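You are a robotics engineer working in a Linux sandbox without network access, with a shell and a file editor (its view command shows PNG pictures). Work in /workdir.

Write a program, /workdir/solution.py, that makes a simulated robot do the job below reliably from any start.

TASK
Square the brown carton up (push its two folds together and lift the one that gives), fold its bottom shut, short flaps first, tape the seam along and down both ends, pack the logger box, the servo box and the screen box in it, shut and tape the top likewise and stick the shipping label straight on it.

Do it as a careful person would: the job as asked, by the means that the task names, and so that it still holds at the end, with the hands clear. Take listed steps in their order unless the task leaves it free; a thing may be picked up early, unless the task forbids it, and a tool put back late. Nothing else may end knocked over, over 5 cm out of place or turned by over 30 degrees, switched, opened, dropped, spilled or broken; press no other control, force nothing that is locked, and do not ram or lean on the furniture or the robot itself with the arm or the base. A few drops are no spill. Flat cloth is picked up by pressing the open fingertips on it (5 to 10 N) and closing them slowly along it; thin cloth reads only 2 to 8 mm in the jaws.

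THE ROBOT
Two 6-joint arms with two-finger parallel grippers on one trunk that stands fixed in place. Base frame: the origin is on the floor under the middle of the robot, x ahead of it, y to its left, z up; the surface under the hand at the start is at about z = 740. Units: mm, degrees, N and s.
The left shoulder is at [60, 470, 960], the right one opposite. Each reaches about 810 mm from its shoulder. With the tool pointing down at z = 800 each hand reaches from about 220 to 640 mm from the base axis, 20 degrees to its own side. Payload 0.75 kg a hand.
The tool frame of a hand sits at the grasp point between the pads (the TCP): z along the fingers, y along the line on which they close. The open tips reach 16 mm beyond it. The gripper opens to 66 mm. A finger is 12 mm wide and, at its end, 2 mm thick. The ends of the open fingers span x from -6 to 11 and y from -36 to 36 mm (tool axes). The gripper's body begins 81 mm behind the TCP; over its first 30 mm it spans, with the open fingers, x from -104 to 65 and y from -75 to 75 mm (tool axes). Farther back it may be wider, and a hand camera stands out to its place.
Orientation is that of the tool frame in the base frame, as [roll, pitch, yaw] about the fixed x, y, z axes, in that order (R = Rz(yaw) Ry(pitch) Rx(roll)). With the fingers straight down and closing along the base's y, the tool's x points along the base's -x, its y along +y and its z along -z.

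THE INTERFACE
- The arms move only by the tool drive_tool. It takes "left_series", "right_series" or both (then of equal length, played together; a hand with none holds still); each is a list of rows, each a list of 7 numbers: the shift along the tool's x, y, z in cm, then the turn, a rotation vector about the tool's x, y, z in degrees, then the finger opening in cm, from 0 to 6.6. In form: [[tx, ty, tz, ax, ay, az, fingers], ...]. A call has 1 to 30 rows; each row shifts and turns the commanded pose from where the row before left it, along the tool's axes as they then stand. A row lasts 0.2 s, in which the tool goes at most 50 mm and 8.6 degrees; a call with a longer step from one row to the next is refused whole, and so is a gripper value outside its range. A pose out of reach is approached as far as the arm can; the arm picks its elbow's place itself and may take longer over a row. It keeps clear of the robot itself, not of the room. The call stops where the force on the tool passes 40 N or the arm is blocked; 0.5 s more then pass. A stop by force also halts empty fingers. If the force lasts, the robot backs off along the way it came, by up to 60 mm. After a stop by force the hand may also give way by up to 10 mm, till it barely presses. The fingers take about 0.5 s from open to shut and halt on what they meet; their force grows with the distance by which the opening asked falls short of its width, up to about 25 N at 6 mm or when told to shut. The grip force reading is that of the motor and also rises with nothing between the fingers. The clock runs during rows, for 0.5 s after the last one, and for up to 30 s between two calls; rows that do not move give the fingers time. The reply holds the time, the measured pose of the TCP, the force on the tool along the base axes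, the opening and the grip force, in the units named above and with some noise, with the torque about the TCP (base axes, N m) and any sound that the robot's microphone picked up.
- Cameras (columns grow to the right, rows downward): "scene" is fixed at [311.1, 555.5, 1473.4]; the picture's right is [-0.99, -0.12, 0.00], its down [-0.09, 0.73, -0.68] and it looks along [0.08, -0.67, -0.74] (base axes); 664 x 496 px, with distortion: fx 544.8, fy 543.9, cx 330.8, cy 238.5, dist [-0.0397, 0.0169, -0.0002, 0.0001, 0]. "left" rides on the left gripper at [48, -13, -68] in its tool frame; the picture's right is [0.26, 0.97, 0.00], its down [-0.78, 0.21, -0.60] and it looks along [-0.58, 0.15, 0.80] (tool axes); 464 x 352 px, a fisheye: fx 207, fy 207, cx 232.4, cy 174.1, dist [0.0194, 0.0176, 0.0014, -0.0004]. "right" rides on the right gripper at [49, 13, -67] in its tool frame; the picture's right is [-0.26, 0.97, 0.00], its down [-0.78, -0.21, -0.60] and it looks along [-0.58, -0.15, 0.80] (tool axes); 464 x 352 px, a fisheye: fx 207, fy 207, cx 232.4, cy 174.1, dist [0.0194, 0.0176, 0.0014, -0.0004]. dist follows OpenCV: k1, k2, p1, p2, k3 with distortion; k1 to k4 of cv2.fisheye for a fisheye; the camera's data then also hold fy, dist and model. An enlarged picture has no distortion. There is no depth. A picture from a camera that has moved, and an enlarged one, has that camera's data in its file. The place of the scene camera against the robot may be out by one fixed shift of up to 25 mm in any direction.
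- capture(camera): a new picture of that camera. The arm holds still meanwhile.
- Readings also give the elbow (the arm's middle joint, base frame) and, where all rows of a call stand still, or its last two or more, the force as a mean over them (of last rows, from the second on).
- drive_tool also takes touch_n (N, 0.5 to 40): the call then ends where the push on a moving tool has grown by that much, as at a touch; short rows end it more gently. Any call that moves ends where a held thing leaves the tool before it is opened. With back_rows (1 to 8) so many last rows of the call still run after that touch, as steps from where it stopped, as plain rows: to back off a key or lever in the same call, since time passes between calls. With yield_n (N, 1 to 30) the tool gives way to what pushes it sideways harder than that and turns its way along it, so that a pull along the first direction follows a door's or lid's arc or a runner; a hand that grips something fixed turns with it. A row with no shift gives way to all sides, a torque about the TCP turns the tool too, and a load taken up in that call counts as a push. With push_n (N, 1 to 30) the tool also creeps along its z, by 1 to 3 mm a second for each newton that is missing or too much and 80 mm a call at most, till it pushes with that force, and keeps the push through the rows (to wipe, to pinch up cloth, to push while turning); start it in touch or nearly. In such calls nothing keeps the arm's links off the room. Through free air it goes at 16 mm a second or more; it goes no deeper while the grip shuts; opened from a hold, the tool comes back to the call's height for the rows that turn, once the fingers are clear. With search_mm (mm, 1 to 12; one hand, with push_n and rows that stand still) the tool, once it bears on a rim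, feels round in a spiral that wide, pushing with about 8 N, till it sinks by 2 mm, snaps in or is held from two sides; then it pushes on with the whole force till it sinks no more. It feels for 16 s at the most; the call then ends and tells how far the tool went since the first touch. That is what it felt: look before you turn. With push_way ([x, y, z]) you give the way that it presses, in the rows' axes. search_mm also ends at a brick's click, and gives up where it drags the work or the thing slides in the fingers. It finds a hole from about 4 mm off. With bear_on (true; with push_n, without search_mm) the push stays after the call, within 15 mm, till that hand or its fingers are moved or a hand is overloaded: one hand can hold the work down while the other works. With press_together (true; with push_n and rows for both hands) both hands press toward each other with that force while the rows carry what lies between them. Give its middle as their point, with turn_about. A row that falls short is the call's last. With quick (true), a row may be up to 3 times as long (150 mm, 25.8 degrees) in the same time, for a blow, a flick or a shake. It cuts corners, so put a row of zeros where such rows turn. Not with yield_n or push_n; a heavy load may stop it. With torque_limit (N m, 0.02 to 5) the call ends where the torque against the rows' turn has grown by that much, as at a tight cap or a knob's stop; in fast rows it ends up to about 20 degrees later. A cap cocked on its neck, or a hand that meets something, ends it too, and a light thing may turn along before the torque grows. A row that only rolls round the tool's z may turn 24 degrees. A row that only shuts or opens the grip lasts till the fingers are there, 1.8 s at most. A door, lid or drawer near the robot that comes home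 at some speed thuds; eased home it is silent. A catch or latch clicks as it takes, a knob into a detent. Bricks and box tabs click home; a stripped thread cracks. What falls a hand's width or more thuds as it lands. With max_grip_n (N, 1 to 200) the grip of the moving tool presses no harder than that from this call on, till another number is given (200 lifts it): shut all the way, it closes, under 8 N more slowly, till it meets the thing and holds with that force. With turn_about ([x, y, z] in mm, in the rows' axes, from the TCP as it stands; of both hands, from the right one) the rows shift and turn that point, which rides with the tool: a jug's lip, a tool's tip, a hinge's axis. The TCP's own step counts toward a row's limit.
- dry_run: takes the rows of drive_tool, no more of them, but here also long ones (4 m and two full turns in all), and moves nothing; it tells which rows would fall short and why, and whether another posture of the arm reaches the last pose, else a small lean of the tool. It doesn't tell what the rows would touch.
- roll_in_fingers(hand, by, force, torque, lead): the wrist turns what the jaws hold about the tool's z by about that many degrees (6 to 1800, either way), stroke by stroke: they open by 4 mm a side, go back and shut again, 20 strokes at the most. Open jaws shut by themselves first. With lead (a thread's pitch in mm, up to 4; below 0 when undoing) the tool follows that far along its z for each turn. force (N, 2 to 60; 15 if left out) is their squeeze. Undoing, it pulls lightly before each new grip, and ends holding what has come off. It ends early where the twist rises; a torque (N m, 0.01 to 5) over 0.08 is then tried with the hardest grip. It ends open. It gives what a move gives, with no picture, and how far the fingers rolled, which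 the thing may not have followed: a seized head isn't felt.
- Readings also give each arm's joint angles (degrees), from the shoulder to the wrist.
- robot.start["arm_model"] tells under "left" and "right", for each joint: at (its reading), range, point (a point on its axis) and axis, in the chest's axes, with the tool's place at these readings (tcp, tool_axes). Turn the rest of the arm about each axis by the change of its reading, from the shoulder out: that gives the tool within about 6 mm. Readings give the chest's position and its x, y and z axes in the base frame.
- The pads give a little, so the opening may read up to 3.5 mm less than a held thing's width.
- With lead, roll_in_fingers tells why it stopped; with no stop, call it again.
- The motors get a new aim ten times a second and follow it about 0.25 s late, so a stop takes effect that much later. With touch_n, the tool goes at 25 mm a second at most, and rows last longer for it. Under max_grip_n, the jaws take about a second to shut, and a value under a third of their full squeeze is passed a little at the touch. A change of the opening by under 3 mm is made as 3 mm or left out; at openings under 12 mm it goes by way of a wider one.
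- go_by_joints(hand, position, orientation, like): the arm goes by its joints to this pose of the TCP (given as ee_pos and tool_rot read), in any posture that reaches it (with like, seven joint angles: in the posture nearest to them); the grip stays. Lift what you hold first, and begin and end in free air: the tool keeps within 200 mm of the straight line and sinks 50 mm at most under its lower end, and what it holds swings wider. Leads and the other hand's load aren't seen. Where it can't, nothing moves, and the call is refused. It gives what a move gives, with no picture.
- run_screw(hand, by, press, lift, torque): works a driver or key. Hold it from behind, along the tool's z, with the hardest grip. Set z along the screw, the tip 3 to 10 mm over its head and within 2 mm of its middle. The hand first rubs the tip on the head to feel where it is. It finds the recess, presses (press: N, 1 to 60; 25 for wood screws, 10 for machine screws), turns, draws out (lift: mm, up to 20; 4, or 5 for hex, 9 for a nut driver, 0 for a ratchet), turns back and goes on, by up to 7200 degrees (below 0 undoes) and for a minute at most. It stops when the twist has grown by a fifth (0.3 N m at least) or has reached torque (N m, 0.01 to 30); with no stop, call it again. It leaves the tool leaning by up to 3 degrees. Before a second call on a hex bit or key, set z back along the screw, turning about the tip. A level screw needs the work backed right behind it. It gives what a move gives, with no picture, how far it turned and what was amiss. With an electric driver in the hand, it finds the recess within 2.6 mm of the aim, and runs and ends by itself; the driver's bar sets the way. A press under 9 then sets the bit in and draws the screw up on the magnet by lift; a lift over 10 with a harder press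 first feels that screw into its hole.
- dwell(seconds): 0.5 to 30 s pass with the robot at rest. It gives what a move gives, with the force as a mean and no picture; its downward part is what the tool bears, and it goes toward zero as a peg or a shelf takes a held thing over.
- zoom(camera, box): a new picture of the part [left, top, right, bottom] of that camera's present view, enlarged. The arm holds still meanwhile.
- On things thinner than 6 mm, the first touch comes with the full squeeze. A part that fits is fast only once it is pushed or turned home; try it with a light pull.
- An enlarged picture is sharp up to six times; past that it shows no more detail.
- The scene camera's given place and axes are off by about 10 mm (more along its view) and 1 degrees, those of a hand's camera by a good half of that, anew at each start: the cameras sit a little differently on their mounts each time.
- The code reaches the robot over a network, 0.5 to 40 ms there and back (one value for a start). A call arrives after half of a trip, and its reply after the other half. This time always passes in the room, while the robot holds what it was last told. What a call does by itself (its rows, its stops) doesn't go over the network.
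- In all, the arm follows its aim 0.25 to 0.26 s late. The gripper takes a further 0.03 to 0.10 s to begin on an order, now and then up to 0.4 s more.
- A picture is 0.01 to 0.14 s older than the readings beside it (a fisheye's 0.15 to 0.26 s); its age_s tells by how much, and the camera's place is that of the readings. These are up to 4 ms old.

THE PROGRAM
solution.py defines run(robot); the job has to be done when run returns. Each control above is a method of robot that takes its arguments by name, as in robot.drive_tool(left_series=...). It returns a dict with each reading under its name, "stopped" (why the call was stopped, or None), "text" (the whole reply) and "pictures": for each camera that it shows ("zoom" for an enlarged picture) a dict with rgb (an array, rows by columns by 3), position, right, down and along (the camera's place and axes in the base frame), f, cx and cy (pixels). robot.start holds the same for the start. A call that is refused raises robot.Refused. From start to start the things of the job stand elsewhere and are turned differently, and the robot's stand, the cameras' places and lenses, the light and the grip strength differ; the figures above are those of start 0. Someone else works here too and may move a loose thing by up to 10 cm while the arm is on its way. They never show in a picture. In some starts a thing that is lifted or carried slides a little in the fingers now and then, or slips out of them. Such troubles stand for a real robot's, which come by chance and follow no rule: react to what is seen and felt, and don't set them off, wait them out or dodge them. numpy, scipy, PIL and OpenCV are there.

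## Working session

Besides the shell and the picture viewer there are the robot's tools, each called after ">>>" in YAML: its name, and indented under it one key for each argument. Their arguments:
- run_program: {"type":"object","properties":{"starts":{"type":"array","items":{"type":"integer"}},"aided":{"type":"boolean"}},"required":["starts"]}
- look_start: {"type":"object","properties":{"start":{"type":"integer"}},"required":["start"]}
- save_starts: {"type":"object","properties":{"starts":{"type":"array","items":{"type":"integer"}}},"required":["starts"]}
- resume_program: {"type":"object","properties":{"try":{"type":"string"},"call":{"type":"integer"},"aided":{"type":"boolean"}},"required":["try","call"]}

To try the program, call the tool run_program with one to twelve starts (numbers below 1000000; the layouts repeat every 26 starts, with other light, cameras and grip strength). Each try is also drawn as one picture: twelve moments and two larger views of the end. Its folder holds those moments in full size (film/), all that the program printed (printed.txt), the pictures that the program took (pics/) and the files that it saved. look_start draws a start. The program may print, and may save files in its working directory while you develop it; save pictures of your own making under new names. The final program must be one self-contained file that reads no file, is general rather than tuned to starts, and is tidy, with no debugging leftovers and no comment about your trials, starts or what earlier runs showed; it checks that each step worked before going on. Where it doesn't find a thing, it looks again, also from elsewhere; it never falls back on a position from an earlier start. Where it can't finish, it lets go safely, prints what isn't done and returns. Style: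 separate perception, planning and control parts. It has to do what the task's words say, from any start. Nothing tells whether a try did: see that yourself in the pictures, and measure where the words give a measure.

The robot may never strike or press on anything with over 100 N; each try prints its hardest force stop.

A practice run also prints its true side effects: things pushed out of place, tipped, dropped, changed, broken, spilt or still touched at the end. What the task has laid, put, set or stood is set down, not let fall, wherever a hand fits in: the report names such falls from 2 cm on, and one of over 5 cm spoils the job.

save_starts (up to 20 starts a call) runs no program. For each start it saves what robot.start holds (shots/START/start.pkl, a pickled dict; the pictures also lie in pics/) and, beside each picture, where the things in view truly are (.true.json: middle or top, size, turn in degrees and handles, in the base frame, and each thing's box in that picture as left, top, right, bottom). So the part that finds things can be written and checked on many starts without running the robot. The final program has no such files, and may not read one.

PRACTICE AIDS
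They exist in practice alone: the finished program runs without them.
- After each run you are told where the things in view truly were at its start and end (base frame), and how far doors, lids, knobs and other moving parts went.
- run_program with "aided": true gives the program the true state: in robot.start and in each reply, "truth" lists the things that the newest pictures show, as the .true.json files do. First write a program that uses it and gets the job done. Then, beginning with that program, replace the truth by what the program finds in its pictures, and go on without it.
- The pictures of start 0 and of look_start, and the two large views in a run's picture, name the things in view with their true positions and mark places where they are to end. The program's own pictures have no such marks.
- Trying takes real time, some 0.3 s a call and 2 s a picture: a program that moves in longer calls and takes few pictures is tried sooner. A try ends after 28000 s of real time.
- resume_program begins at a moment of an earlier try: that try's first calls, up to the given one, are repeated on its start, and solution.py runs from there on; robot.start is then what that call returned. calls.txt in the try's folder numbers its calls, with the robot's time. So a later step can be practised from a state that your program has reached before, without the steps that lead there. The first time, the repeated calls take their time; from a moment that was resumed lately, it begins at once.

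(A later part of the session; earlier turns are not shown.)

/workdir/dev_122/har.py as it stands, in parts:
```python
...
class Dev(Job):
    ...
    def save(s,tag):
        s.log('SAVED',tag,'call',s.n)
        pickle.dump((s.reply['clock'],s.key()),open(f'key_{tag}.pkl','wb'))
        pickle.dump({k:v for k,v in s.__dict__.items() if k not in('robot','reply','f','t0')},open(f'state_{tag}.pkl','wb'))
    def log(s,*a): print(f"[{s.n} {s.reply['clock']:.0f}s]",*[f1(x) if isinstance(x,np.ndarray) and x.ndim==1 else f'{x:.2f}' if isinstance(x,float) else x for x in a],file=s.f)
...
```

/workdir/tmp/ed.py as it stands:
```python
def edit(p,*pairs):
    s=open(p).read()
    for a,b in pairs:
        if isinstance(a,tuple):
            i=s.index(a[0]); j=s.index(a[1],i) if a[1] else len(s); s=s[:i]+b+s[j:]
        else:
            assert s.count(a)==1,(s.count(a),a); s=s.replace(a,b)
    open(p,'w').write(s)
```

```bash
cd /workdir && sed -n 261,500p dev/see.py
```

```text
            slope = np.stack([((v.pixels(points + d * .1) - uv) * out).sum(1) * 10 for d in np.eye(3)], 1)
            J = np.zeros((len(block), len(x)))
            for k, column, shift, swing in moves:
                mine = owner[block] == k
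                b = block[mine] - first[k]
                J[mine, column] = ((shift[b] + np.einsum('nij,nj->ni', swing[b], place[mine])) * slope[mine]).sum(1) * 100
            camera = -np.c_[slope, np.radians(np.cross(points - v.pose.p, slope))]
            J[:, span[v]] = camera
            if calibrate:
                J[:, span[v.eye]] = np.c_[camera[:, :3] @ v.tool.R, camera[:, 3:] @ v.tool.R]
                turns = camera @ np.c_[np.radians(np.cross(v.dirs, v.pose.p - v.points)), v.dirs].T
                J[:, span[v.eye.arm]] = np.c_[turns[:, :6], camera[:, :3], turns[:, 6:]]
            rows.append(J), errors.append(offset[good]), whose.append(owner[block])
        if not rows:
            return np.zeros(len(things))
        J, error, whose = np.vstack(rows), np.concatenate(errors), np.concatenate(whose)
        step = np.zeros(len(x))
        for scale in (reach / 2, reach / 4, reach / 6):
            weight = 1 / (1 + ((error - J @ step) / max(scale, .4)) ** 2) / max(scale, .6) ** 2
            normal = J.T @ (J * weight[:, None]) + np.diag(spread ** -2)
            step = np.linalg.solve(normal, J.T @ (error * weight) + (prior - x) / spread ** 2)
        x = x + step
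        for item, name, _ in groups:
            setattr(item, name, x[span[item]])
        for v in views:
            v.place()
    fit.last = dict(normal=normal - np.diag(spread ** -2), error=error - J @ step, cov=np.linalg.inv(normal), span=span, whose=whose, tried=tried) #dbg
    return np.bincount(whose[np.abs(error - J @ step) < 1], minlength=len(things)) / np.maximum(tried, 12)


ROLLER = vec(142, -51, 0)


def disc(z, radius, height, colour):
    return [(Pose((38, 9.1, z), turn(Z * a)), vec(radius * .985, radius * .195, height / 2), colour) for a in np.arange(0, 180, 22.5)]


def gun_parts(frame):
    parts = [(Pose((-86.8, -17, 0)), vec(63.2, 10.7, 13.3), 'red'), (Pose((-86.8, -17, 0)), vec(63.2, 6.4, 17.6), 'red'),
             *disc(-.8, 54.1, 48.4, 'roll'), *disc(24.1, 38.3, 1, 'red'), (Pose(ROLLER), vec(11, 11, 25), 'dark')]
    return [(frame @ pose, half, colour) for pose, half, colour in parts]


def gun_shape(state):
    return gun_parts(stand(state, TABLE + 29))


def held_gun_shape(tool, expected, state):
    """The gun in the hand: state is its shift and turn from the expected pose, in the tool's axes."""
    return gun_parts(tool @ Pose().nudged(state) @ expected)


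def label_shape(state):
    frame = stand(state, TABLE + 75)
    return [(frame, vec(57, 38, .3), 'white'), (frame @ Pose((26, 0, -38)), vec(59, 60, 37), 'dark')]


def loose_label_shape(frame, state):
    """The label off its feeder: shift and turn of the place where it is pinched, and the droop at each third of its length."""
    pose, parts = frame @ stand(state, 0) @ Pose(-17 * X), []
    for droop in (0, *state[3:]):
        pose = pose @ Pose(R=turn(Y * droop)) @ Pose(38 * X)
        parts.append((pose @ Pose(-19 * X), vec(19, 38, .3), 'white'))
    return parts


GRID = np.stack(np.meshgrid(np.arange(60, 820, 4.), np.arange(-760, 760, 4.), indexing='ij'), -1)


def solid(mask, convex):
    """The mask without the holes that print leaves in it."""
    mask = cv2.morphologyEx(mask.astype(np.uint8), cv2.MORPH_CLOSE, np.ones((5, 5)))
    for contour in cv2.findContours(mask, cv2.RETR_EXTERNAL, cv2.CHAIN_APPROX_SIMPLE)[0]:
        if cv2.contourArea(contour) < 8000:
            cv2.fillPoly(mask, [cv2.convexHull(contour) if convex else contour], 1)
    return mask


def search(views, thing, taken=()):
    """Likely states of a thing, best first, from where its colour fills all views at the height of its top."""
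    centres, frames, halves, names = Thing(thing.shape, np.r_[0, 0, 0, thing.state[3:]], thing.spread).blocks()
    points = np.dstack([GRID, np.full(GRID.shape[:2], thing.level)])
    hits, seen = np.zeros((2, *GRID.shape[:2]), np.float32)
    for v in views:
        uv = v.pixels(points)
        sight = v.pose.p - points
        free = v.read(v.free, uv) * (sight[..., 2] / np.linalg.norm(sight, axis=2)) ** 3
        hits += free * v.read(solid(v.masks[names[0]], names[0] in ('teal', 'blue')), uv)
        seen += free
    filled = (hits / (seen + .05)) ** 2
    for block in taken:
        filled[depth(points.reshape(-1, 3), block).reshape(filled.shape) < 4] = 0
    corners = centres[:, None] + np.einsum('bij,bkj->bki', frames, halves[:, None] * np.array(list(np.ndindex(2, 2, 2))) * 2 - halves[:, None])
    corners, found = corners[np.array(names) == names[0]], []
    size = int(np.abs(corners[..., :2]).max() * 1.5 / 4) + 8
    for angle in thing.turns:
        inside = np.zeros((2 * size + 1,) * 2, np.uint8)
        for part in corners @ turn(Z * angle).T:
            cv2.fillConvexPoly(inside, cv2.convexHull(np.int32(np.round(part[:, 1::-1] / 4 + size))), 1)
        rim = cv2.dilate(inside, np.ones((9, 9))) - inside
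        score = cv2.filter2D(filled, -1, inside / inside.sum() - rim / rim.sum(), borderType=cv2.BORDER_CONSTANT)
        at = np.unravel_index(score.argmax(), score.shape)
        found.append((score[at], np.r_[GRID[at], angle, thing.state[3:]]))
    return [state for _, state in sorted(found, key=lambda f: -f[0])]


def overlay(views, carton):
    """Move the carton and its flaps till its silhouette covers the card that the views show; gives the misfit that is left."""
    spots = [np.argwhere(v.free[::7, ::7])[:, ::-1] * 7. for v in views]
    sights = [(v.pose.p, v.eye.rays(uv) @ v.pose.R.T, v.read(v.masks['card'], uv) > .5) for v, uv in zip(views, spots)]

    def misfit(state):
        blocks = carton.blocks(state - carton.state)[:3]
        return sum(np.sum(np.isfinite(first_hits(origin, rays, *blocks).min(0)) != card) for origin, rays, card in sights)
    steps = np.diag((80, 80, 25, 40) if len(carton.state) == 4 else (80, 80, 25, 0, 40, 40, 40, 40))
    least = misfit(carton.state)
    for scale, count in ((1, 3), (.5, 3), (1, 8), (.5, 8), (.25, 8), (.12, 8), (.06, 8)):
        before = np.inf
        while least < before:
            before = least
            for step in (sign * scale * s for s in steps[:count] if s.any() for sign in (1, -1)):
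                state = carton.state + step
                state[3:] = np.clip(state[3:], 2.5 * (len(state) == 4), 94)
                if (tried := misfit(state)) < least - 2:
                    least, carton.state = tried, state
    return least


def clutter(views, known):
    """For each place of the grid, the distance to the nearest one that shows neither bare table nor a known block."""
    points = np.dstack([GRID, np.full(GRID.shape[:2], TABLE)])
    bare = np.zeros(GRID.shape[:2], bool)
    for v in views:
        uv = v.pixels(points)
        bare |= v.read(v.free & cv2.erode(v.masks['table'].astype(np.uint8), np.ones((3, 3))), uv) > .99
    for pose, half in known:
        bare |= depth(points.reshape(-1, 3), (pose, half + 80 * Z)).reshape(bare.shape) < 15
    return 4 * cv2.distanceTransform(cv2.morphologyEx(bare.astype(np.uint8), cv2.MORPH_CLOSE, np.ones((6, 6))), cv2.DIST_L2, 3)


def heaps(clutter):
    """Blocks over the larger things within reach that are no part of the job."""
    taken = cv2.morphologyEx((clutter == 0).astype(np.uint8), cv2.MORPH_OPEN, np.ones((9, 9)))
    return [(Pose((*GRID[i + row + rows // 2, 95 + column + columns // 2], TABLE)), vec(2 * rows, 2 * columns, 70))
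            for i in range(54, 166, 14) for column, row, columns, rows, _ in cv2.connectedComponentsWithStats(taken[i:i + 14, 95:-35])[2][1:]]


def taped(views, top):
    """For each millimetre up the near end, along the seam and down the far end: 1 for tape, -1 for bare card, 0 if unseen."""
    s, x = np.meshgrid(np.arange(-170., 171), (-46, -38, -12, 12, 38, 46))
    down = np.maximum(np.abs(s) - 113.5, 0)
    points = top.at(np.dstack([x, np.clip(s, -113.5, 113.5), 1.75 - down]))
    outward = np.where(down[..., None] > 0, np.sign(s)[..., None] * top.R[:, 1], Z)
    votes = np.zeros(s.shape[1])
    for v in views:
        sight, uv = v.pose.p - points, v.pixels(points)
        facing = (outward * sight).sum(2) / np.linalg.norm(sight, axis=2) * v.read(v.free, uv)
        pale = v.read(v.rgb[..., 2], uv) / (v.read(v.rgb[..., 0], uv) + .01)
        votes += np.where(pale[2:4].max(0) < .65 * np.median(pale[[0, 1, 4, 5]], 0), 1, -1) * np.maximum(facing.min(0) - .15, 0)
    return np.sign(uniform_filter1d(votes, 5).round(2))


BOXES = {'logger box': (vec(120, 55, 40), 'teal'), 'servo box': (vec(75, 50, 34), 'blue'), 'screen box': (vec(80, 50, 30), 'lit')}
SURE, PLAIN = .45, .65


class Scene:
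    """The things of the job, and where they were last seen."""

    def __init__(self):
        spread = (20, 20, 10)
        self.things = {'carton': Thing(lying_carton, (0, 0, 0, 2.5), (*spread, .1), TABLE + 6, range(-170, -9, 5)),
                       'label': Thing(label_shape, (0, 0, 0), spread, TABLE + 75, range(-60, 61, 10)),
                       'tape gun': Thing(gun_shape, (0, 0, 0), spread, TABLE + 50, range(0, 360, 10))}
        self.things.update({name: lying_box(name) for name in BOXES})
        self.known, self.heaps = set(), []

    def __getitem__(self, name):
        return self.things[name]

    def __setitem__(self, name, thing):
        self.things[name] = thing

    def others(self, *names):
        return [t for n, t in self.things.items() if n in self.known and n not in names]

    def blocks(self, *but):
        return self.heaps + [b[:2] for t in self.others(*but) for b in t.shape(t.state)]

    def survey(self, views):
        """Find all things, and with their help the errors of the arms and the cameras; gives the names of those not found."""
        eyes = dict.fromkeys(v.eye for v in views)
        for eye in eyes:
            eye.balance([v for v in views if v.eye is eye])
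        self.known, self.heaps = set(), []
        carton = self['carton']
        carton.state = search(views, carton)[0]
        if fit(views, [carton], (30, 25, 20, 12, 8, 5, 3), True, 2 * SLOP)[0] > SURE:
            for v in views:
                v.cover()
            for name in self.things:
                self.find(name, views)
            fit(views, self.others(), (3, 2, 2), True)
            self.clutter = clutter(views, self.blocks())
            self.heaps = heaps(self.clutter)
        return [n for n in self.things if n not in self.known]

    def bare(self, points, margin=35):
        """Whether these places are well away from the table's edge and from all that is no part of the job."""
        return map_coordinates(self.clutter, ((points[:, :2] - GRID[0, 0]) / 4).T, order=0).min() > margin

    def track(self, name, views, reaches=(6, 4, 3, 2), start=None, doubt=1, sure=SURE):
        """Fit a thing from where it is believed to be; True if the pictures bear the result out."""
        thing = self[name]
        before, thing.state = thing.state, thing.state if start is None else start
        thing.share = fit(views, [thing], reaches, around=self.others(name), doubt=doubt)[0]
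        if thing.share < sure:
            thing.state = before
            return False
        self.known.add(name)
        return True

    def find(self, name, views):
        """Search the whole table for a thing; a box that is not plainly seen may lie on another one, on its side or on its end."""
        others = [] if name == 'carton' else [(pose, half + 40 * Z) for pose, half in self.blocks(name, 'carton')[len(self.heaps):]]
        models = [(lying_box(name) if name in BOXES else self[name], others, 0)]
        if name in BOXES:
            models += [(lying_box(name, foot=self[n].level + 2), [], .1) for n in BOXES if n in self.known - {name}]
            models += [(lying_box(name, order=order), others, .1) for order in ((0, 2, 1), (1, 2, 0))]
        best, merit = None, SURE
        for model, taken, doubt in models:
            for state in search(views, model, taken)[:3] if merit < PLAIN else ():
                thing = Thing(model.shape, state, model.spread, model.level, model.turns)
                thing.share = fit(views, [thing], (10, 6, 4, 3, 2), around=self.others(name))[0]
                if thing.share - doubt > merit:
                    best, merit = thing, thing.share - doubt
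        if best:
            self[name] = best
            self.known.add(name)
        return best is not None
```

```bash
cd /workdir && python - <<'E'
import sys; sys.path.insert(0,'tmp')
from ed import edit
edit('dev/har.py',("pickle.dump({k:v for k,v in s.__dict__.items() if k not in('robot','reply','f','t0')}","pickle.dump({k:[] if k=='overview' else v for k,v in s.__dict__.items() if k not in('robot','reply','f','t0')}"))
E
```

```text
(no output)
```

>>> run_program:
  starts: [1040,1041,1042,1043,1044,1045,1046,1047,1048,1051,1052,1054]

```text
start 1040: the program ran to its end; ended at 1304 s after 885 calls; force stops 0; side effects: none; picture: runs/123_start1040/film.png
truly, at the start (base frame, mm): brown carton middle [324.0, -44.0, 742.0], turned -94.0 degrees; logger box middle [542.0, 143.0, 760.0], turned -27.0 degrees; brown carton inside top [284.0, -41.0, 818.0], turned -94.0 degrees; servo box middle [605.0, -196.0, 757.0], turned 141.0 degrees; screen box middle [520.0, -31.0, 755.0], turned 75.0 degrees; shipping label middle [539.0, -322.0, 815.0], turned -87.0 degrees; brown carton left wall middle [327.0, -9.0, 748.0], turned to 2.0 degrees (shut 90.0, open 0.0); brown carton left top flap middle [406.0, -16.0, 748.0], turned to 0.0 degrees (shut 90.0, open 0.0); brown carton left bottom flap middle [247.0, -3.0, 748.0], turned to 0.0 degrees (shut 90.0, open 0.0); brown carton front top flap middle [407.0, -51.0, 742.0], turned to 0.0 degrees (shut 90.0, open 0.0); brown carton front bottom flap middle [240.0, -38.0, 742.0], turned to 0.0 degrees (shut 90.0, open 0.0); brown carton back wall middle [312.0, -194.0, 751.0], turned to 178.0 degrees (shut 90.0, open 0.0); brown carton back bottom flap middle [229.0, -187.0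, 751.0], turned to 0.0 degrees (shut 90.0, open 0.0); brown carton back top flap middle [396.0, -200.0, 751.0], turned to 0.0 degrees (shut 90.0, open 0.0); label feeder middle [565.0, -320.0, 777.0], turned -87.0 degrees; yellow cloth middle [577.0, 342.0, 763.0], its own corners [[670.0, 352.0, 741.0], [631.0, 289.0, 741.0], [522.0, 301.0, 741.0], [547.0, 438.0, 750.0]], 22% lying open
truly, at the end (base frame, mm): brown carton middle [400.0, 43.0, 787.0], turned -13.0 degrees; shipping label middle [375.0, -64.0, 835.0], turned -103.0 degrees; red tape gun middle [462.0, -502.0, 769.0], turned 2.0 degrees; label feeder middle [565.0, -320.0, 777.0], turned -87.0 degrees; brown carton back wall middle [371.0, -108.0, 787.0], turned to 92.6 degrees (shut 90.0, open 0.0); brown carton back top flap middle [380.0, -71.0, 833.0], turned to 90.2 degrees (shut 90.0, open 0.0); yellow cloth middle [577.0, 342.0, 763.0], its own corners [[670.0, 352.0, 741.0], [631.0, 289.0, 741.0], [522.0, 301.0, 741.0], [547.0, 438.0, 750.0]], 22% lying open; brown carton right top flap middle [457.0, -51.0, 829.0], turned to 89.9 degrees (shut 90.0, open 0.0); brown carton left top flap middle [314.0, -14.0, 829.0], turned to 89.9 degrees (shut 90.0, open 0.0); brown carton back bottom flap middle [380.0, -71.0, 742.0], turned to 90.0 degrees (shut 90.0, open 0.0); brown carton right wall middle [494.0, -58.0, 787.0], turned to 87.4 degrees (shut 90.0, open 0.0); brown carton front top flap middle [391.0, 6.0, 833.0], turned to 90.2 degrees (shut 90.0, open 0.0); brown carton left wall middle [276.0, -7.0, 787.0], turned to 87.4 degrees (shut 90.0, open 0.0)
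truly, parts that move: brown carton left wall turns from 90 (shut) to 0 (open) degrees: 2 at the start, 2 to 135 on the way, 87.4 at the end; brown carton left top flap turns from 90 (shut) to 0 (open) degrees: 0 at the start, 0 to 93.2 on the way, 89.9 at the end; brown carton left bottom flap turns from 90 (shut) to 0 (open) degrees: 0 at the start, 0 to 95.1 on the way, 89.7 at the end; brown carton front top flap turns from 90 (shut) to 0 (open) degrees: 0 at the start, -2.6 to 90.3 on the way, 90.2 at the end; brown carton front bottom flap turns from 90 (shut) to 0 (open) degrees: 0 at the start, 0 to 90.3 on the way, 90 at the end; brown carton back wall turns from 90 (shut) to 0 (open) degrees: 178 at the start, 45 to 178 on the way, 92.6 at the end; brown carton back bottom flap turns from 90 (shut) to 0 (open) degrees: 0 at the start, -1.7 to 90.3 on the way, 90 at the end; brown carton back top flap turns from 90 (shut) to 0 (open) degrees: 0 at the start, -2.1 to 90.3 on the way, 90.2 at the end
ok retries 0 | 883 calls 1304s sim 1580s real

start 1041: the program ran to its end; ended at 1303 s after 875 calls; force stops 0; side effects: none; picture: runs/123_start1041/film.png
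truly, at the start (base frame, mm): brown carton middle [347.0, -39.0, 742.0], turned -81.0 degrees; logger box middle [364.0, 184.0, 760.0], turned -50.0 degrees; brown carton inside top [308.0, -45.0, 818.0], turned -81.0 degrees; servo box middle [584.0, 179.0, 757.0], turned -78.0 degrees; screen box middle [569.0, -72.0, 755.0], turned -10.0 degrees; shipping label middle [603.0, -262.0, 815.0], turned -72.0 degrees; brown carton left wall middle [342.0, -4.0, 748.0], turned to 2.0 degrees (shut 90.0, open 0.0); brown carton left top flap middle [421.0, 8.0, 748.0], turned to 0.0 degrees (shut 90.0, open 0.0); brown carton left bottom flap middle [263.0, -17.0, 748.0], turned to 0.0 degrees (shut 90.0, open 0.0); brown carton back bottom flap middle [288.0, -200.0, 751.0], turned to 0.0 degrees (shut 90.0, open 0.0); brown carton back wall middle [371.0, -187.0, 751.0], turned to 178.0 degrees (shut 90.0, open 0.0); brown carton front top flap middle [430.0, -26.0, 742.0], turned to 0.0 degrees (shut 90.0, open 0.0); brown carton front bottom flap middle [265.0, -52.0, 742.0], turned to 0.0 degrees (shut 90.0, open 0.0); brown carton back top flap middle [454.0, -174.0, 751.0], turned to 0.0 degrees (shut 90.0, open 0.0); label feeder middle [628.0, -254.0, 777.0], turned -72.0 degrees
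truly, at the end (base frame, mm): brown carton middle [400.0, 40.0, 787.0], turned -13.0 degrees; shipping label middle [371.0, -67.0, 835.0], turned -104.0 degrees; brown carton back wall middle [360.0, -108.0, 787.0], turned to 88.1 degrees (shut 90.0, open 0.0); brown carton back top flap middle [369.0, -71.0, 833.0], turned to 90.2 degrees (shut 90.0, open 0.0); red tape gun middle [564.0, -478.0, 769.0], turned 13.0 degrees; brown carton left top flap middle [308.0, -18.0, 829.0], turned to 89.9 degrees (shut 90.0, open 0.0); brown carton right top flap middle [452.0, -50.0, 829.0], turned to 89.9 degrees (shut 90.0, open 0.0); yellow cloth middle [627.0, 392.0, 763.0], its own corners [[720.0, 402.0, 741.0], [681.0, 339.0, 741.0], [572.0, 351.0, 741.0], [597.0, 488.0, 750.0]], 22% lying open; label feeder middle [628.0, -254.0, 777.0], turned -72.0 degrees; brown carton right wall middle [489.0, -60.0, 787.0], turned to 91.9 degrees (shut 90.0, open 0.0); brown carton front top flap middle [392.0, 3.0, 833.0], turned to 90.2 degrees (shut 90.0, open 0.0); brown carton left wall middle [271.0, -8.0, 787.0], turned to 91.9 degrees (shut 90.0, open 0.0)
truly, parts that move: brown carton left wall turns from 90 (shut) to 0 (open) degrees: 2 at the start, 2 to 135 on the way, 91.9 at the end; brown carton left top flap turns from 90 (shut) to 0 (open) degrees: 0 at the start, -1.3 to 92.4 on the way, 89.9 at the end; brown carton left bottom flap turns from 90 (shut) to 0 (open) degrees: 0 at the start, 0 to 91.3 on the way, 89.7 at the end; brown carton back bottom flap turns from 90 (shut) to 0 (open) degrees: 0 at the start, -1.6 to 90.3 on the way, 90 at the end; brown carton back wall turns from 90 (shut) to 0 (open) degrees: 178 at the start, 45 to 178 on the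 way, 88.1 at the end; brown carton front top flap turns from 90 (shut) to 0 (open) degrees: 0 at the start, -3 to 90.3 on the way, 90.2 at the end; brown carton front bottom flap turns from 90 (shut) to 0 (open) degrees: 0 at the start, 0 to 90.3 on the way, 90 at the end; brown carton back top flap turns from 90 (shut) to 0 (open) degrees: 0 at the start, -1.9 to 90.3 on the way, 90.2 at the end
ok retries 0 | 874 calls 1303s sim 1583s real

start 1042: the program ran to its end; ended at 1721 s after 1170 calls; force stops 1, the hardest at 41 N; side effects: none; picture: runs/123_start1042/film.png
truly, at the start (base frame, mm): brown carton middle [378.0, -107.0, 742.0], turned -84.0 degrees; logger box middle [562.0, 185.0, 760.0], turned 179.0 degrees; brown carton inside top [338.0, -111.0, 818.0], turned -84.0 degrees; servo box middle [381.0, 85.0, 757.0], turned -163.0 degrees; screen box middle [584.0, -85.0, 755.0], turned -15.0 degrees; shipping label middle [630.0, -346.0, 815.0], turned -84.0 degrees; brown carton left wall middle [374.0, -73.0, 748.0], turned to 2.0 degrees (shut 90.0, open 0.0); brown carton left bottom flap middle [294.0, -80.0, 748.0], turned to 0.0 degrees (shut 90.0, open 0.0); brown carton left top flap middle [454.0, -65.0, 748.0], turned to 0.0 degrees (shut 90.0, open 0.0); brown carton back bottom flap middle [309.0, -265.0, 751.0], turned to 0.0 degrees (shut 90.0, open 0.0); brown carton front bottom flap middle [294.0, -116.0, 742.0], turned to 0.0 degrees (shut 90.0, open 0.0); brown carton back wall middle [392.0, -257.0, 751.0], turned to 178.0 degrees (shut 90.0, open 0.0); brown carton front top flap middle [461.0, -99.0, 742.0], turned to 0.0 degrees (shut 90.0, open 0.0); brown carton back top flap middle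 [476.0, -248.0, 751.0], turned to 0.0 degrees (shut 90.0, open 0.0); yellow cloth middle [577.0, 343.0, 763.0], its own corners [[670.0, 352.0, 741.0], [631.0, 289.0, 741.0], [522.0, 301.0, 741.0], [547.0, 438.0, 750.0]], 22% lying open; red tape gun middle [432.0, -518.0, 769.0], turned -2.0 degrees
truly, at the end (base frame, mm): brown carton middle [403.0, 37.0, 787.0], turned -12.0 degrees; shipping label middle [374.0, -71.0, 835.0], turned -102.0 degrees; red tape gun middle [437.0, -521.0, 769.0], turned -2.0 degrees; brown carton back wall middle [365.0, -112.0, 787.0], turned to 87.6 degrees (shut 90.0, open 0.0); brown carton back top flap middle [373.0, -75.0, 833.0], turned to 90.1 degrees (shut 90.0, open 0.0); yellow cloth middle [577.0, 343.0, 763.0], its own corners [[670.0, 352.0, 741.0], [631.0, 289.0, 741.0], [522.0, 301.0, 741.0], [547.0, 438.0, 750.0]], 22% lying open; brown carton left top flap middle [311.0, -24.0, 829.0], turned to 89.8 degrees (shut 90.0, open 0.0); label feeder middle [656.0, -343.0, 777.0], turned -84.0 degrees; brown carton left wall middle [274.0, -15.0, 787.0], turned to 92.4 degrees (shut 90.0, open 0.0); brown carton front top flap middle [395.0, -1.0, 833.0], turned to 90.2 degrees (shut 90.0, open 0.0)
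truly, parts that move: brown carton left wall turns from 90 (shut) to 0 (open) degrees: 2 at the start, 2 to 135 on the way, 92.4 at the end; brown carton left bottom flap turns from 90 (shut) to 0 (open) degrees: 0 at the start, 0 to 93.9 on the way, 89.7 at the end; brown carton left top flap turns from 90 (shut) to 0 (open) degrees: 0 at the start, 0 to 93.9 on the way, 89.8 at the end; brown carton back bottom flap turns from 90 (shut) to 0 (open) degrees: 0 at the start, -1.6 to 90.3 on the way, 90 at the end; brown carton front bottom flap turns from 90 (shut) to 0 (open) degrees: 0 at the start, 0 to 90.3 on the way, 90 at the end; brown carton back wall turns from 90 (shut) to 0 (open) degrees: 178 at the start, 45 to 178 on the way, 87.6 at the end; brown carton front top flap turns from 90 (shut) to 0 (open) degrees: 0 at the start, -2.2 to 90.3 on the way, 90.2 at the end; brown carton back top flap turns from 90 (shut) to 0 (open) degrees: 0 at the start, -1.7 to 90.3 on the way, 90.1 at the end
ok retries 2 | 1167 calls 1721s sim 2038s real

start 1043: the program ran to its end; ended at 1307 s after 886 calls; force stops 0; side effects: none; picture: runs/123_start1043/film.png
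truly, at the start (base frame, mm): brown carton middle [415.0, -155.0, 742.0], turned -90.0 degrees; logger box middle [556.0, 28.0, 760.0], turned -103.0 degrees; brown carton inside top [375.0, -155.0, 818.0], turned -90.0 degrees; servo box middle [569.0, 125.0, 757.0], turned 154.0 degrees; screen box middle [627.0, -256.0, 755.0], turned -9.0 degrees; shipping label middle [630.0, -380.0, 815.0], turned -90.0 degrees; brown carton back bottom flap middle [331.0, -305.0, 751.0], turned to 0.0 degrees (shut 90.0, open 0.0); brown carton back wall middle [415.0, -305.0, 751.0], turned to 178.0 degrees (shut 90.0, open 0.0); brown carton front bottom flap middle [331.0, -155.0, 742.0], turned to 0.0 degrees (shut 90.0, open 0.0); brown carton left bottom flap middle [335.0, -120.0, 748.0], turned to 0.0 degrees (shut 90.0, open 0.0); brown carton left wall middle [415.0, -120.0, 748.0], turned to 2.0 degrees (shut 90.0, open 0.0); brown carton back top flap middle [499.0, -305.0, 751.0], turned to 0.0 degrees (shut 90.0, open 0.0); brown carton front top flap middle [499.0, -155.0, 742.0], turned to 0.0 degrees (shut 90.0, open 0.0); brown carton left top flap middle [495.0, -120.0, 748.0], turned to 0.0 degrees (shut 90.0, open 0.0); red tape gun middle [449.0, -546.0, 769.0], turned 10.0 degrees; label feeder middle [656.0, -380.0, 777.0], turned -90.0 degrees
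truly, at the end (base frame, mm): brown carton middle [404.0, 41.0, 787.0], turned -13.0 degrees; shipping label middle [378.0, -68.0, 835.0], turned -103.0 degrees; red tape gun middle [453.0, -547.0, 769.0], turned 10.0 degrees; brown carton back wall middle [372.0, -109.0, 787.0], turned to 90.7 degrees (shut 90.0, open 0.0); brown carton back top flap middle [380.0, -72.0, 833.0], turned to 90.2 degrees (shut 90.0, open 0.0); brown carton left top flap middle [316.0, -17.0, 829.0], turned to 89.8 degrees (shut 90.0, open 0.0); brown carton right top flap middle [460.0, -51.0, 829.0], turned to 89.9 degrees (shut 90.0, open 0.0); label feeder middle [656.0, -380.0, 777.0], turned -90.0 degrees; brown carton left wall middle [279.0, -9.0, 787.0], turned to 89.3 degrees (shut 90.0, open 0.0); brown carton front top flap middle [396.0, 4.0, 833.0], turned to 90.2 degrees (shut 90.0, open 0.0); brown carton right wall middle [497.0, -59.0, 787.0], turned to 89.3 degrees (shut 90.0, open 0.0); yellow cloth middle [627.0, 293.0, 763.0], its own corners [[720.0, 302.0, 741.0], [681.0, 239.0, 741.0], [572.0, 251.0, 741.0], [597.0, 388.0, 750.0]], 22% lying open
truly, parts that move: brown carton back bottom flap turns from 90 (shut) to 0 (open) degrees: 0 at the start, -1.7 to 90.3 on the way, 90 at the end; brown carton back wall turns from 90 (shut) to 0 (open) degrees: 178 at the start, 45 to 178 on the way, 90.7 at the end; brown carton front bottom flap turns from 90 (shut) to 0 (open) degrees: 0 at the start, 0 to 90.3 on the way, 90 at the end; brown carton left bottom flap turns from 90 (shut) to 0 (open) degrees: 0 at the start, 0 to 95.4 on the way, 89.7 at the end; brown carton left wall turns from 90 (shut) to 0 (open) degrees: 2 at the start, 2 to 135 on the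 way, 89.3 at the end; brown carton back top flap turns from 90 (shut) to 0 (open) degrees: 0 at the start, -1.8 to 90.3 on the way, 90.2 at the end; brown carton front top flap turns from 90 (shut) to 0 (open) degrees: 0 at the start, -2.3 to 90.3 on the way, 90.2 at the end; brown carton left top flap turns from 90 (shut) to 0 (open) degrees: 0 at the start, 0 to 93.1 on the way, 89.8 at the end
ok retries 0 | 884 calls 1307s sim 1555s real

start 1044: the program ran to its end; ended at 1348 s after 936 calls; force stops 0; side effects: none; picture: runs/123_start1044/film.png
truly, at the start (base frame, mm): brown carton middle [371.0, -70.0, 742.0], turned -66.0 degrees; logger box middle [364.0, 207.0, 760.0], turned 55.0 degrees; brown carton inside top [335.0, -85.0, 818.0], turned -66.0 degrees; servo box middle [574.0, 119.0, 757.0], turned 179.0 degrees; screen box middle [638.0, -90.0, 755.0], turned -134.0 degrees; shipping label middle [627.0, -241.0, 815.0], turned -108.0 degrees; brown carton back bottom flap middle [355.0, -240.0, 751.0], turned to 0.0 degrees (shut 90.0, open 0.0); brown carton back wall middle [432.0, -207.0, 751.0], turned to 178.0 degrees (shut 90.0, open 0.0); brown carton back top flap middle [509.0, -173.0, 751.0], turned to 0.0 degrees (shut 90.0, open 0.0); brown carton front bottom flap middle [295.0, -103.0, 742.0], turned to 0.0 degrees (shut 90.0, open 0.0); brown carton left bottom flap middle [284.0, -70.0, 748.0], turned to 0.0 degrees (shut 90.0, open 0.0); brown carton left wall middle [357.0, -37.0, 748.0], turned to 2.0 degrees (shut 90.0, open 0.0); brown carton front top flap middle [448.0, -36.0, 742.0], turned to 0.0 degrees (shut 90.0, open 0.0); brown carton left top flap middle [430.0, -5.0, 748.0],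 turned to 0.0 degrees (shut 90.0, open 0.0); label feeder middle [651.0, -249.0, 777.0], turned -108.0 degrees; red tape gun middle [497.0, -473.0, 769.0], turned -11.0 degrees
truly, at the end (base frame, mm): brown carton middle [405.0, 44.0, 787.0], turned -13.0 degrees; shipping label middle [381.0, -63.0, 835.0], turned -103.0 degrees; red tape gun middle [509.0, -479.0, 769.0], turned -13.0 degrees; brown carton back wall middle [374.0, -107.0, 787.0], turned to 91.5 degrees (shut 90.0, open 0.0); brown carton back top flap middle [383.0, -69.0, 833.0], turned to 90.2 degrees (shut 90.0, open 0.0); brown carton right top flap middle [461.0, -48.0, 829.0], turned to 89.9 degrees (shut 90.0, open 0.0); yellow cloth middle [627.0, 393.0, 763.0], its own corners [[720.0, 402.0, 741.0], [681.0, 339.0, 741.0], [572.0, 351.0, 741.0], [597.0, 488.0, 750.0]], 22% lying open; brown carton left top flap middle [318.0, -14.0, 829.0], turned to 89.9 degrees (shut 90.0, open 0.0); brown carton back bottom flap middle [383.0, -69.0, 742.0], turned to 90.0 degrees (shut 90.0, open 0.0); label feeder middle [651.0, -249.0, 777.0], turned -108.0 degrees; brown carton right wall middle [498.0, -56.0, 787.0], turned to 88.5 degrees (shut 90.0, open 0.0); brown carton left wall middle [280.0, -7.0, 787.0], turned to 88.5 degrees (shut 90.0, open 0.0); brown carton front top flap middle [396.0, 7.0, 833.0], turned to 90.2 degrees (shut 90.0, open 0.0)
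truly, parts that move: brown carton back bottom flap turns from 90 (shut) to 0 (open) degrees: 0 at the start, -1.7 to 90.3 on the way, 90 at the end; brown carton back wall turns from 90 (shut) to 0 (open) degrees: 178 at the start, 45 to 178 on the way, 91.5 at the end; brown carton back top flap turns from 90 (shut) to 0 (open) degrees: 0 at the start, -1.9 to 90.3 on the way, 90.2 at the end; brown carton front bottom flap turns from 90 (shut) to 0 (open) degrees: 0 at the start, 0 to 90.3 on the way, 90 at the end; brown carton left bottom flap turns from 90 (shut) to 0 (open) degrees: 0 at the start, 0 to 95 on the way, 89.7 at the end; brown carton left wall turns from 90 (shut) to 0 (open) degrees: 2 at the start, 2 to 135 on the way, 88.5 at the end; brown carton front top flap turns from 90 (shut) to 0 (open) degrees: 0 at the start, -3.1 to 90.3 on the way, 90.2 at the end; brown carton left top flap turns from 90 (shut) to 0 (open) degrees: 0 at the start, 0 to 93.7 on the way, 89.9 at the end
ok retries 0 | 934 calls 1348s sim 1606s real

start 1045: the program ran to its end; ended at 1452 s after 1018 calls; force stops 0; side effects: none; picture: runs/123_start1045/film.png
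truly, at the start (base frame, mm): brown carton middle [393.0, -117.0, 742.0], turned -103.0 degrees; logger box middle [413.0, 154.0, 760.0], turned 134.0 degrees; brown carton inside top [354.0, -108.0, 818.0], turned -103.0 degrees; servo box middle [567.0, 37.0, 757.0], turned 65.0 degrees; screen box middle [604.0, -144.0, 755.0], turned 43.0 degrees; shipping label middle [562.0, -310.0, 815.0], turned -98.0 degrees; brown carton back wall middle [359.0, -263.0, 751.0], turned to 178.0 degrees (shut 90.0, open 0.0); brown carton back top flap middle [440.0, -282.0, 751.0], turned to 0.0 degrees (shut 90.0, open 0.0); brown carton back bottom flap middle [277.0, -244.0, 751.0], turned to 0.0 degrees (shut 90.0, open 0.0); red tape gun middle [451.0, -471.0, 769.0], turned -3.0 degrees; label feeder middle [588.0, -313.0, 777.0], turned -98.0 degrees; brown carton front top flap middle [474.0, -136.0, 742.0], turned to 0.0 degrees (shut 90.0, open 0.0); brown carton left bottom flap middle [323.0, -65.0, 748.0], turned to 0.0 degrees (shut 90.0, open 0.0); brown carton left wall middle [400.0, -83.0, 748.0], turned to 2.0 degrees (shut 90.0, open 0.0); brown carton front bottom flap middle [311.0, -98.0, 742.0], turned to 0.0 degrees (shut 90.0, open 0.0); brown carton left top flap middle [478.0, -101.0, 748.0], turned to 0.0 degrees (shut 90.0, open 0.0)
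truly, at the end (base frame, mm): brown carton middle [406.0, 34.0, 787.0], turned -14.0 degrees; shipping label middle [374.0, -71.0, 835.0], turned -104.0 degrees; red tape gun middle [461.0, -480.0, 769.0], turned -10.0 degrees; brown carton back wall middle [364.0, -114.0, 787.0], turned to 87.6 degrees (shut 90.0, open 0.0); brown carton back top flap middle [373.0, -77.0, 833.0], turned to 90.0 degrees (shut 90.0, open 0.0); label feeder middle [588.0, -313.0, 777.0], turned -98.0 degrees; yellow cloth middle [577.0, 342.0, 763.0], its own corners [[670.0, 352.0, 741.0], [631.0, 289.0, 741.0], [522.0, 301.0, 741.0], [547.0, 438.0, 750.0]], 22% lying open; brown carton left top flap middle [313.0, -24.0, 829.0], turned to 89.8 degrees (shut 90.0, open 0.0); brown carton right top flap middle [457.0, -56.0, 829.0], turned to 89.8 degrees (shut 90.0, open 0.0); brown carton back bottom flap middle [373.0, -77.0, 742.0], turned to 90.0 degrees (shut 90.0, open 0.0); brown carton right wall middle [493.0, -67.0, 787.0], turned to 92.4 degrees (shut 90.0, open 0.0); brown carton front top flap middle [397.0, -3.0, 833.0], turned to 90.1 degrees (shut 90.0, open 0.0); brown carton left wall middle [276.0, -14.0, 787.0], turned to 92.4 degrees (shut 90.0, open 0.0)
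truly, parts that move: brown carton back wall turns from 90 (shut) to 0 (open) degrees: 178 at the start, 45 to 178 on the way, 87.6 at the end; brown carton back top flap turns from 90 (shut) to 0 (open) degrees: 0 at the start, -2.1 to 90.3 on the way, 90 at the end; brown carton back bottom flap turns from 90 (shut) to 0 (open) degrees: 0 at the start, -1.9 to 90.3 on the way, 90 at the end; brown carton front top flap turns from 90 (shut) to 0 (open) degrees: 0 at the start, -1.3 to 90.3 on the way, 90.1 at the end; brown carton left bottom flap turns from 90 (shut) to 0 (open) degrees: 0 at the start, 0 to 94.7 on the way, 89.7 at the end; brown carton left wall turns from 90 (shut) to 0 (open) degrees: 2 at the start, 2 to 135 on the way, 92.4 at the end; brown carton front bottom flap turns from 90 (shut) to 0 (open) degrees: 0 at the start, 0 to 90.3 on the way, 90 at the end; brown carton left top flap turns from 90 (shut) to 0 (open) degrees: 0 at the start, 0 to 92.7 on the way, 89.8 at the end
ok retries 1 | 1018 calls 1452s sim 1745s real

start 1046: the program ran to its end; ended at 1272 s after 853 calls; force stops 0; side effects: none; picture: runs/123_start1046/film.png
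truly, at the start (base frame, mm): brown carton middle [376.0, -100.0, 742.0], turned -101.0 degrees; logger box middle [458.0, 80.0, 760.0], turned -72.0 degrees; brown carton inside top [337.0, -92.0, 818.0], turned -101.0 degrees; servo box middle [581.0, -155.0, 757.0], turned -5.0 degrees; screen box middle [552.0, -281.0, 755.0], turned -129.0 degrees; shipping label middle [580.0, -430.0, 815.0], turned -90.0 degrees; brown carton back top flap middle [430.0, -263.0, 751.0], turned to 0.0 degrees (shut 90.0, open 0.0); label feeder middle [606.0, -430.0, 777.0], turned -90.0 degrees; brown carton back wall middle [347.0, -247.0, 751.0], turned to 178.0 degrees (shut 90.0, open 0.0); red tape gun middle [385.0, -601.0, 769.0], turned 3.0 degrees; brown carton left bottom flap middle [304.0, -50.0, 748.0], turned to 0.0 degrees (shut 90.0, open 0.0); brown carton back bottom flap middle [265.0, -231.0, 751.0], turned to 0.0 degrees (shut 90.0, open 0.0); brown carton front bottom flap middle [294.0, -84.0, 742.0], turned to 0.0 degrees (shut 90.0, open 0.0); brown carton left wall middle [383.0, -65.0, 748.0], turned to 2.0 degrees (shut 90.0, open 0.0); brown carton front top flap middle [458.0, -116.0, 742.0], turned to 0.0 degrees (shut 90.0, open 0.0); brown carton left top flap middle [461.0, -81.0, 748.0], turned to 0.0 degrees (shut 90.0, open 0.0)
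truly, at the end (base frame, mm): brown carton middle [401.0, 42.0, 787.0], turned -14.0 degrees; shipping label middle [376.0, -67.0, 835.0], turned -104.0 degrees; red tape gun middle [392.0, -603.0, 769.0], turned 4.0 degrees; brown carton back wall middle [371.0, -109.0, 787.0], turned to 92.6 degrees (shut 90.0, open 0.0); brown carton back top flap middle [380.0, -72.0, 833.0], turned to 90.2 degrees (shut 90.0, open 0.0); label feeder middle [606.0, -430.0, 777.0], turned -90.0 degrees; brown carton right top flap middle [457.0, -52.0, 829.0], turned to 89.9 degrees (shut 90.0, open 0.0); brown carton left top flap middle [315.0, -15.0, 829.0], turned to 89.9 degrees (shut 90.0, open 0.0); brown carton back bottom flap middle [380.0, -72.0, 742.0], turned to 90.0 degrees (shut 90.0, open 0.0); yellow cloth middle [577.0, 242.0, 763.0], its own corners [[670.0, 252.0, 741.0], [631.0, 189.0, 741.0], [522.0, 201.0, 741.0], [547.0, 338.0, 750.0]], 22% lying open; brown carton left wall middle [277.0, -7.0, 787.0], turned to 87.4 degrees (shut 90.0, open 0.0); brown carton right wall middle [495.0, -59.0, 787.0], turned to 87.4 degrees (shut 90.0, open 0.0); brown carton front top flap middle [392.0, 5.0, 833.0], turned to 90.2 degrees (shut 90.0, open 0.0)
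truly, parts that move: brown carton back top flap turns from 90 (shut) to 0 (open) degrees: 0 at the start, -2.1 to 90.3 on the way, 90.2 at the end; brown carton back wall turns from 90 (shut) to 0 (open) degrees: 178 at the start, 45 to 178 on the way, 92.6 at the end; brown carton left bottom flap turns from 90 (shut) to 0 (open) degrees: 0 at the start, 0 to 94.5 on the way, 89.7 at the end; brown carton back bottom flap turns from 90 (shut) to 0 (open) degrees: 0 at the start, -1.9 to 90.3 on the way, 90 at the end; brown carton front bottom flap turns from 90 (shut) to 0 (open) degrees: 0 at the start, 0 to 90.3 on the way, 90 at the end; brown carton left wall turns from 90 (shut) to 0 (open) degrees: 2 at the start, 2 to 135 on the way, 87.4 at the end; brown carton front top flap turns from 90 (shut) to 0 (open) degrees: 0 at the start, -2.9 to 90.3 on the way, 90.2 at the end; brown carton left top flap turns from 90 (shut) to 0 (open) degrees: 0 at the start, 0 to 92.6 on the way, 89.9 at the end
ok retries 0 | 851 calls 1272s sim 1525s real

start 1047: the program ran to its end; ended at 1369 s after 914 calls; force stops 0; side effects: none; picture: runs/123_start1047/film.png
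truly, at the start (base frame, mm): brown carton middle [371.0, -67.0, 742.0], turned -81.0 degrees; logger box middle [454.0, 226.0, 760.0], turned 148.0 degrees; brown carton inside top [332.0, -74.0, 818.0], turned -81.0 degrees; servo box middle [647.0, 112.0, 757.0], turned 126.0 degrees; screen box middle [565.0, 6.0, 755.0], turned -163.0 degrees; shipping label middle [628.0, -237.0, 815.0], turned -84.0 degrees; brown carton front bottom flap middle [288.0, -81.0, 742.0], turned to 0.0 degrees (shut 90.0, open 0.0); brown carton back bottom flap middle [313.0, -229.0, 751.0], turned to 0.0 degrees (shut 90.0, open 0.0); brown carton left bottom flap middle [287.0, -45.0, 748.0], turned to 0.0 degrees (shut 90.0, open 0.0); brown carton left wall middle [365.0, -32.0, 748.0], turned to 2.0 degrees (shut 90.0, open 0.0); brown carton back wall middle [395.0, -215.0, 751.0], turned to 178.0 degrees (shut 90.0, open 0.0); brown carton left top flap middle [444.0, -19.0, 748.0], turned to 0.0 degrees (shut 90.0, open 0.0); brown carton front top flap middle [454.0, -54.0, 742.0], turned to 0.0 degrees (shut 90.0, open 0.0); brown carton back top flap middle [478.0, -201.0, 751.0], turned to 0.0 degrees (shut 90.0, open 0.0); label feeder middle [654.0, -234.0, 777.0], turned -84.0 degrees; red tape gun middle [498.0, -458.0, 769.0], turned 16.0 degrees
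truly, at the end (base frame, mm): brown carton middle [403.0, 34.0, 787.0], turned -14.0 degrees; shipping label middle [375.0, -73.0, 835.0], turned -105.0 degrees; red tape gun middle [506.0, -457.0, 769.0], turned 16.0 degrees; brown carton back wall middle [367.0, -116.0, 787.0], turned to 90.9 degrees (shut 90.0, open 0.0); brown carton back top flap middle [377.0, -79.0, 833.0], turned to 90.1 degrees (shut 90.0, open 0.0); yellow cloth middle [627.0, 392.0, 763.0], its own corners [[720.0, 402.0, 741.0], [681.0, 339.0, 741.0], [572.0, 351.0, 741.0], [597.0, 488.0, 750.0]], 22% lying open; brown carton right top flap middle [457.0, -60.0, 829.0], turned to 89.8 degrees (shut 90.0, open 0.0); brown carton left top flap middle [314.0, -22.0, 829.0], turned to 89.8 degrees (shut 90.0, open 0.0); brown carton front top flap middle [394.0, -3.0, 833.0], turned to 90.2 degrees (shut 90.0, open 0.0); brown carton left wall middle [277.0, -13.0, 787.0], turned to 89.1 degrees (shut 90.0, open 0.0)
truly, parts that move: brown carton front bottom flap turns from 90 (shut) to 0 (open) degrees: 0 at the start, 0 to 90.3 on the way, 90 at the end; brown carton back bottom flap turns from 90 (shut) to 0 (open) degrees: 0 at the start, -1.7 to 90.3 on the way, 90 at the end; brown carton left bottom flap turns from 90 (shut) to 0 (open) degrees: 0 at the start, 0 to 92.8 on the way, 89.7 at the end; brown carton left wall turns from 90 (shut) to 0 (open) degrees: 2 at the start, 2 to 135 on the way, 89.1 at the end; brown carton back wall turns from 90 (shut) to 0 (open) degrees: 178 at the start, 45 to 178 on the way, 90.9 at the end; brown carton left top flap turns from 90 (shut) to 0 (open) degrees: 0 at the start, 0 to 92.1 on the way, 89.8 at the end; brown carton front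 top flap turns from 90 (shut) to 0 (open) degrees: 0 at the start, -7.3 to 90.3 on the way, 90.2 at the end; brown carton back top flap turns from 90 (shut) to 0 (open) degrees: 0 at the start, -1.8 to 90.2 on the way, 90.1 at the end
ok retries 0 | 911 calls 1369s sim 1634s real

start 1048: the program ran to its end; ended at 1432 s after 976 calls; force stops 1, the hardest at 40 N; side effects: none; picture: runs/123_start1048/film.png
truly, at the start (base frame, mm): brown carton middle [423.0, -112.0, 742.0], turned -89.0 degrees; logger box middle [317.0, 213.0, 760.0], turned 15.0 degrees; brown carton inside top [384.0, -113.0, 818.0], turned -89.0 degrees; servo box middle [456.0, 180.0, 757.0], turned -87.0 degrees; screen box middle [608.0, 67.0, 755.0], turned -126.0 degrees; shipping label middle [612.0, -223.0, 815.0], turned -118.0 degrees; brown carton back bottom flap middle [342.0, -263.0, 751.0], turned to 0.0 degrees (shut 90.0, open 0.0); brown carton back wall middle [426.0, -262.0, 751.0], turned to 178.0 degrees (shut 90.0, open 0.0); brown carton front bottom flap middle [340.0, -114.0, 742.0], turned to 0.0 degrees (shut 90.0, open 0.0); brown carton left bottom flap middle [343.0, -78.0, 748.0], turned to 0.0 degrees (shut 90.0, open 0.0); brown carton left wall middle [423.0, -77.0, 748.0], turned to 2.0 degrees (shut 90.0, open 0.0); brown carton back top flap middle [510.0, -261.0, 751.0], turned to 0.0 degrees (shut 90.0, open 0.0); brown carton front top flap middle [507.0, -111.0, 742.0], turned to 0.0 degrees (shut 90.0, open 0.0); brown carton left top flap middle [503.0, -76.0, 748.0], turned to 0.0 degrees (shut 90.0, open 0.0); label feeder middle [635.0, -235.0, 777.0], turned -118.0 degrees; red tape gun middle [572.0, -476.0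, 769.0], turned 1.0 degrees
truly, at the end (base frame, mm): brown carton middle [399.0, 40.0, 787.0], turned -13.0 degrees; shipping label middle [372.0, -66.0, 835.0], turned -103.0 degrees; brown carton back wall middle [365.0, -110.0, 787.0], turned to 90.3 degrees (shut 90.0, open 0.0); brown carton back top flap middle [374.0, -73.0, 833.0], turned to 90.1 degrees (shut 90.0, open 0.0); red tape gun middle [576.0, -467.0, 769.0], turned 12.0 degrees; brown carton left top flap middle [310.0, -19.0, 829.0], turned to 89.8 degrees (shut 90.0, open 0.0); yellow cloth middle [627.0, 392.0, 763.0], its own corners [[720.0, 402.0, 741.0], [681.0, 339.0, 741.0], [572.0, 351.0, 741.0], [597.0, 488.0, 750.0]], 22% lying open; brown carton right top flap middle [454.0, -52.0, 829.0], turned to 89.8 degrees (shut 90.0, open 0.0); label feeder middle [635.0, -235.0, 777.0], turned -118.0 degrees; brown carton left wall middle [273.0, -10.0, 787.0], turned to 89.7 degrees (shut 90.0, open 0.0); brown carton right wall middle [491.0, -61.0, 787.0], turned to 89.7 degrees (shut 90.0, open 0.0); brown carton front top flap middle [390.0, 3.0, 833.0], turned to 90.1 degrees (shut 90.0, open 0.0)
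truly, parts that move: brown carton back bottom flap turns from 90 (shut) to 0 (open) degrees: 0 at the start, -2 to 90.3 on the way, 90 at the end; brown carton back wall turns from 90 (shut) to 0 (open) degrees: 178 at the start, 45 to 178 on the way, 90.3 at the end; brown carton front bottom flap turns from 90 (shut) to 0 (open) degrees: 0 at the start, 0 to 90.3 on the way, 90 at the end; brown carton left bottom flap turns from 90 (shut) to 0 (open) degrees: 0 at the start, 0 to 96 on the way, 89.7 at the end; brown carton left wall turns from 90 (shut) to 0 (open) degrees: 2 at the start, 2 to 135 on the way, 89.7 at the end; brown carton back top flap turns from 90 (shut) to 0 (open) degrees: 0 at the start, -1.8 to 90.2 on the way, 90.1 at the end; brown carton front top flap turns from 90 (shut) to 0 (open) degrees: 0 at the start, -1.7 to 90.3 on the way, 90.1 at the end; brown carton left top flap turns from 90 (shut) to 0 (open) degrees: 0 at the start, 0 to 92.6 on the way, 89.8 at the end
ok retries 0 | 973 calls 1432s sim 1703s real

start 1051: the program ran to its end; ended at 1136 s after 742 calls; force stops 0; side effects: none; picture: runs/123_start1051/film.png
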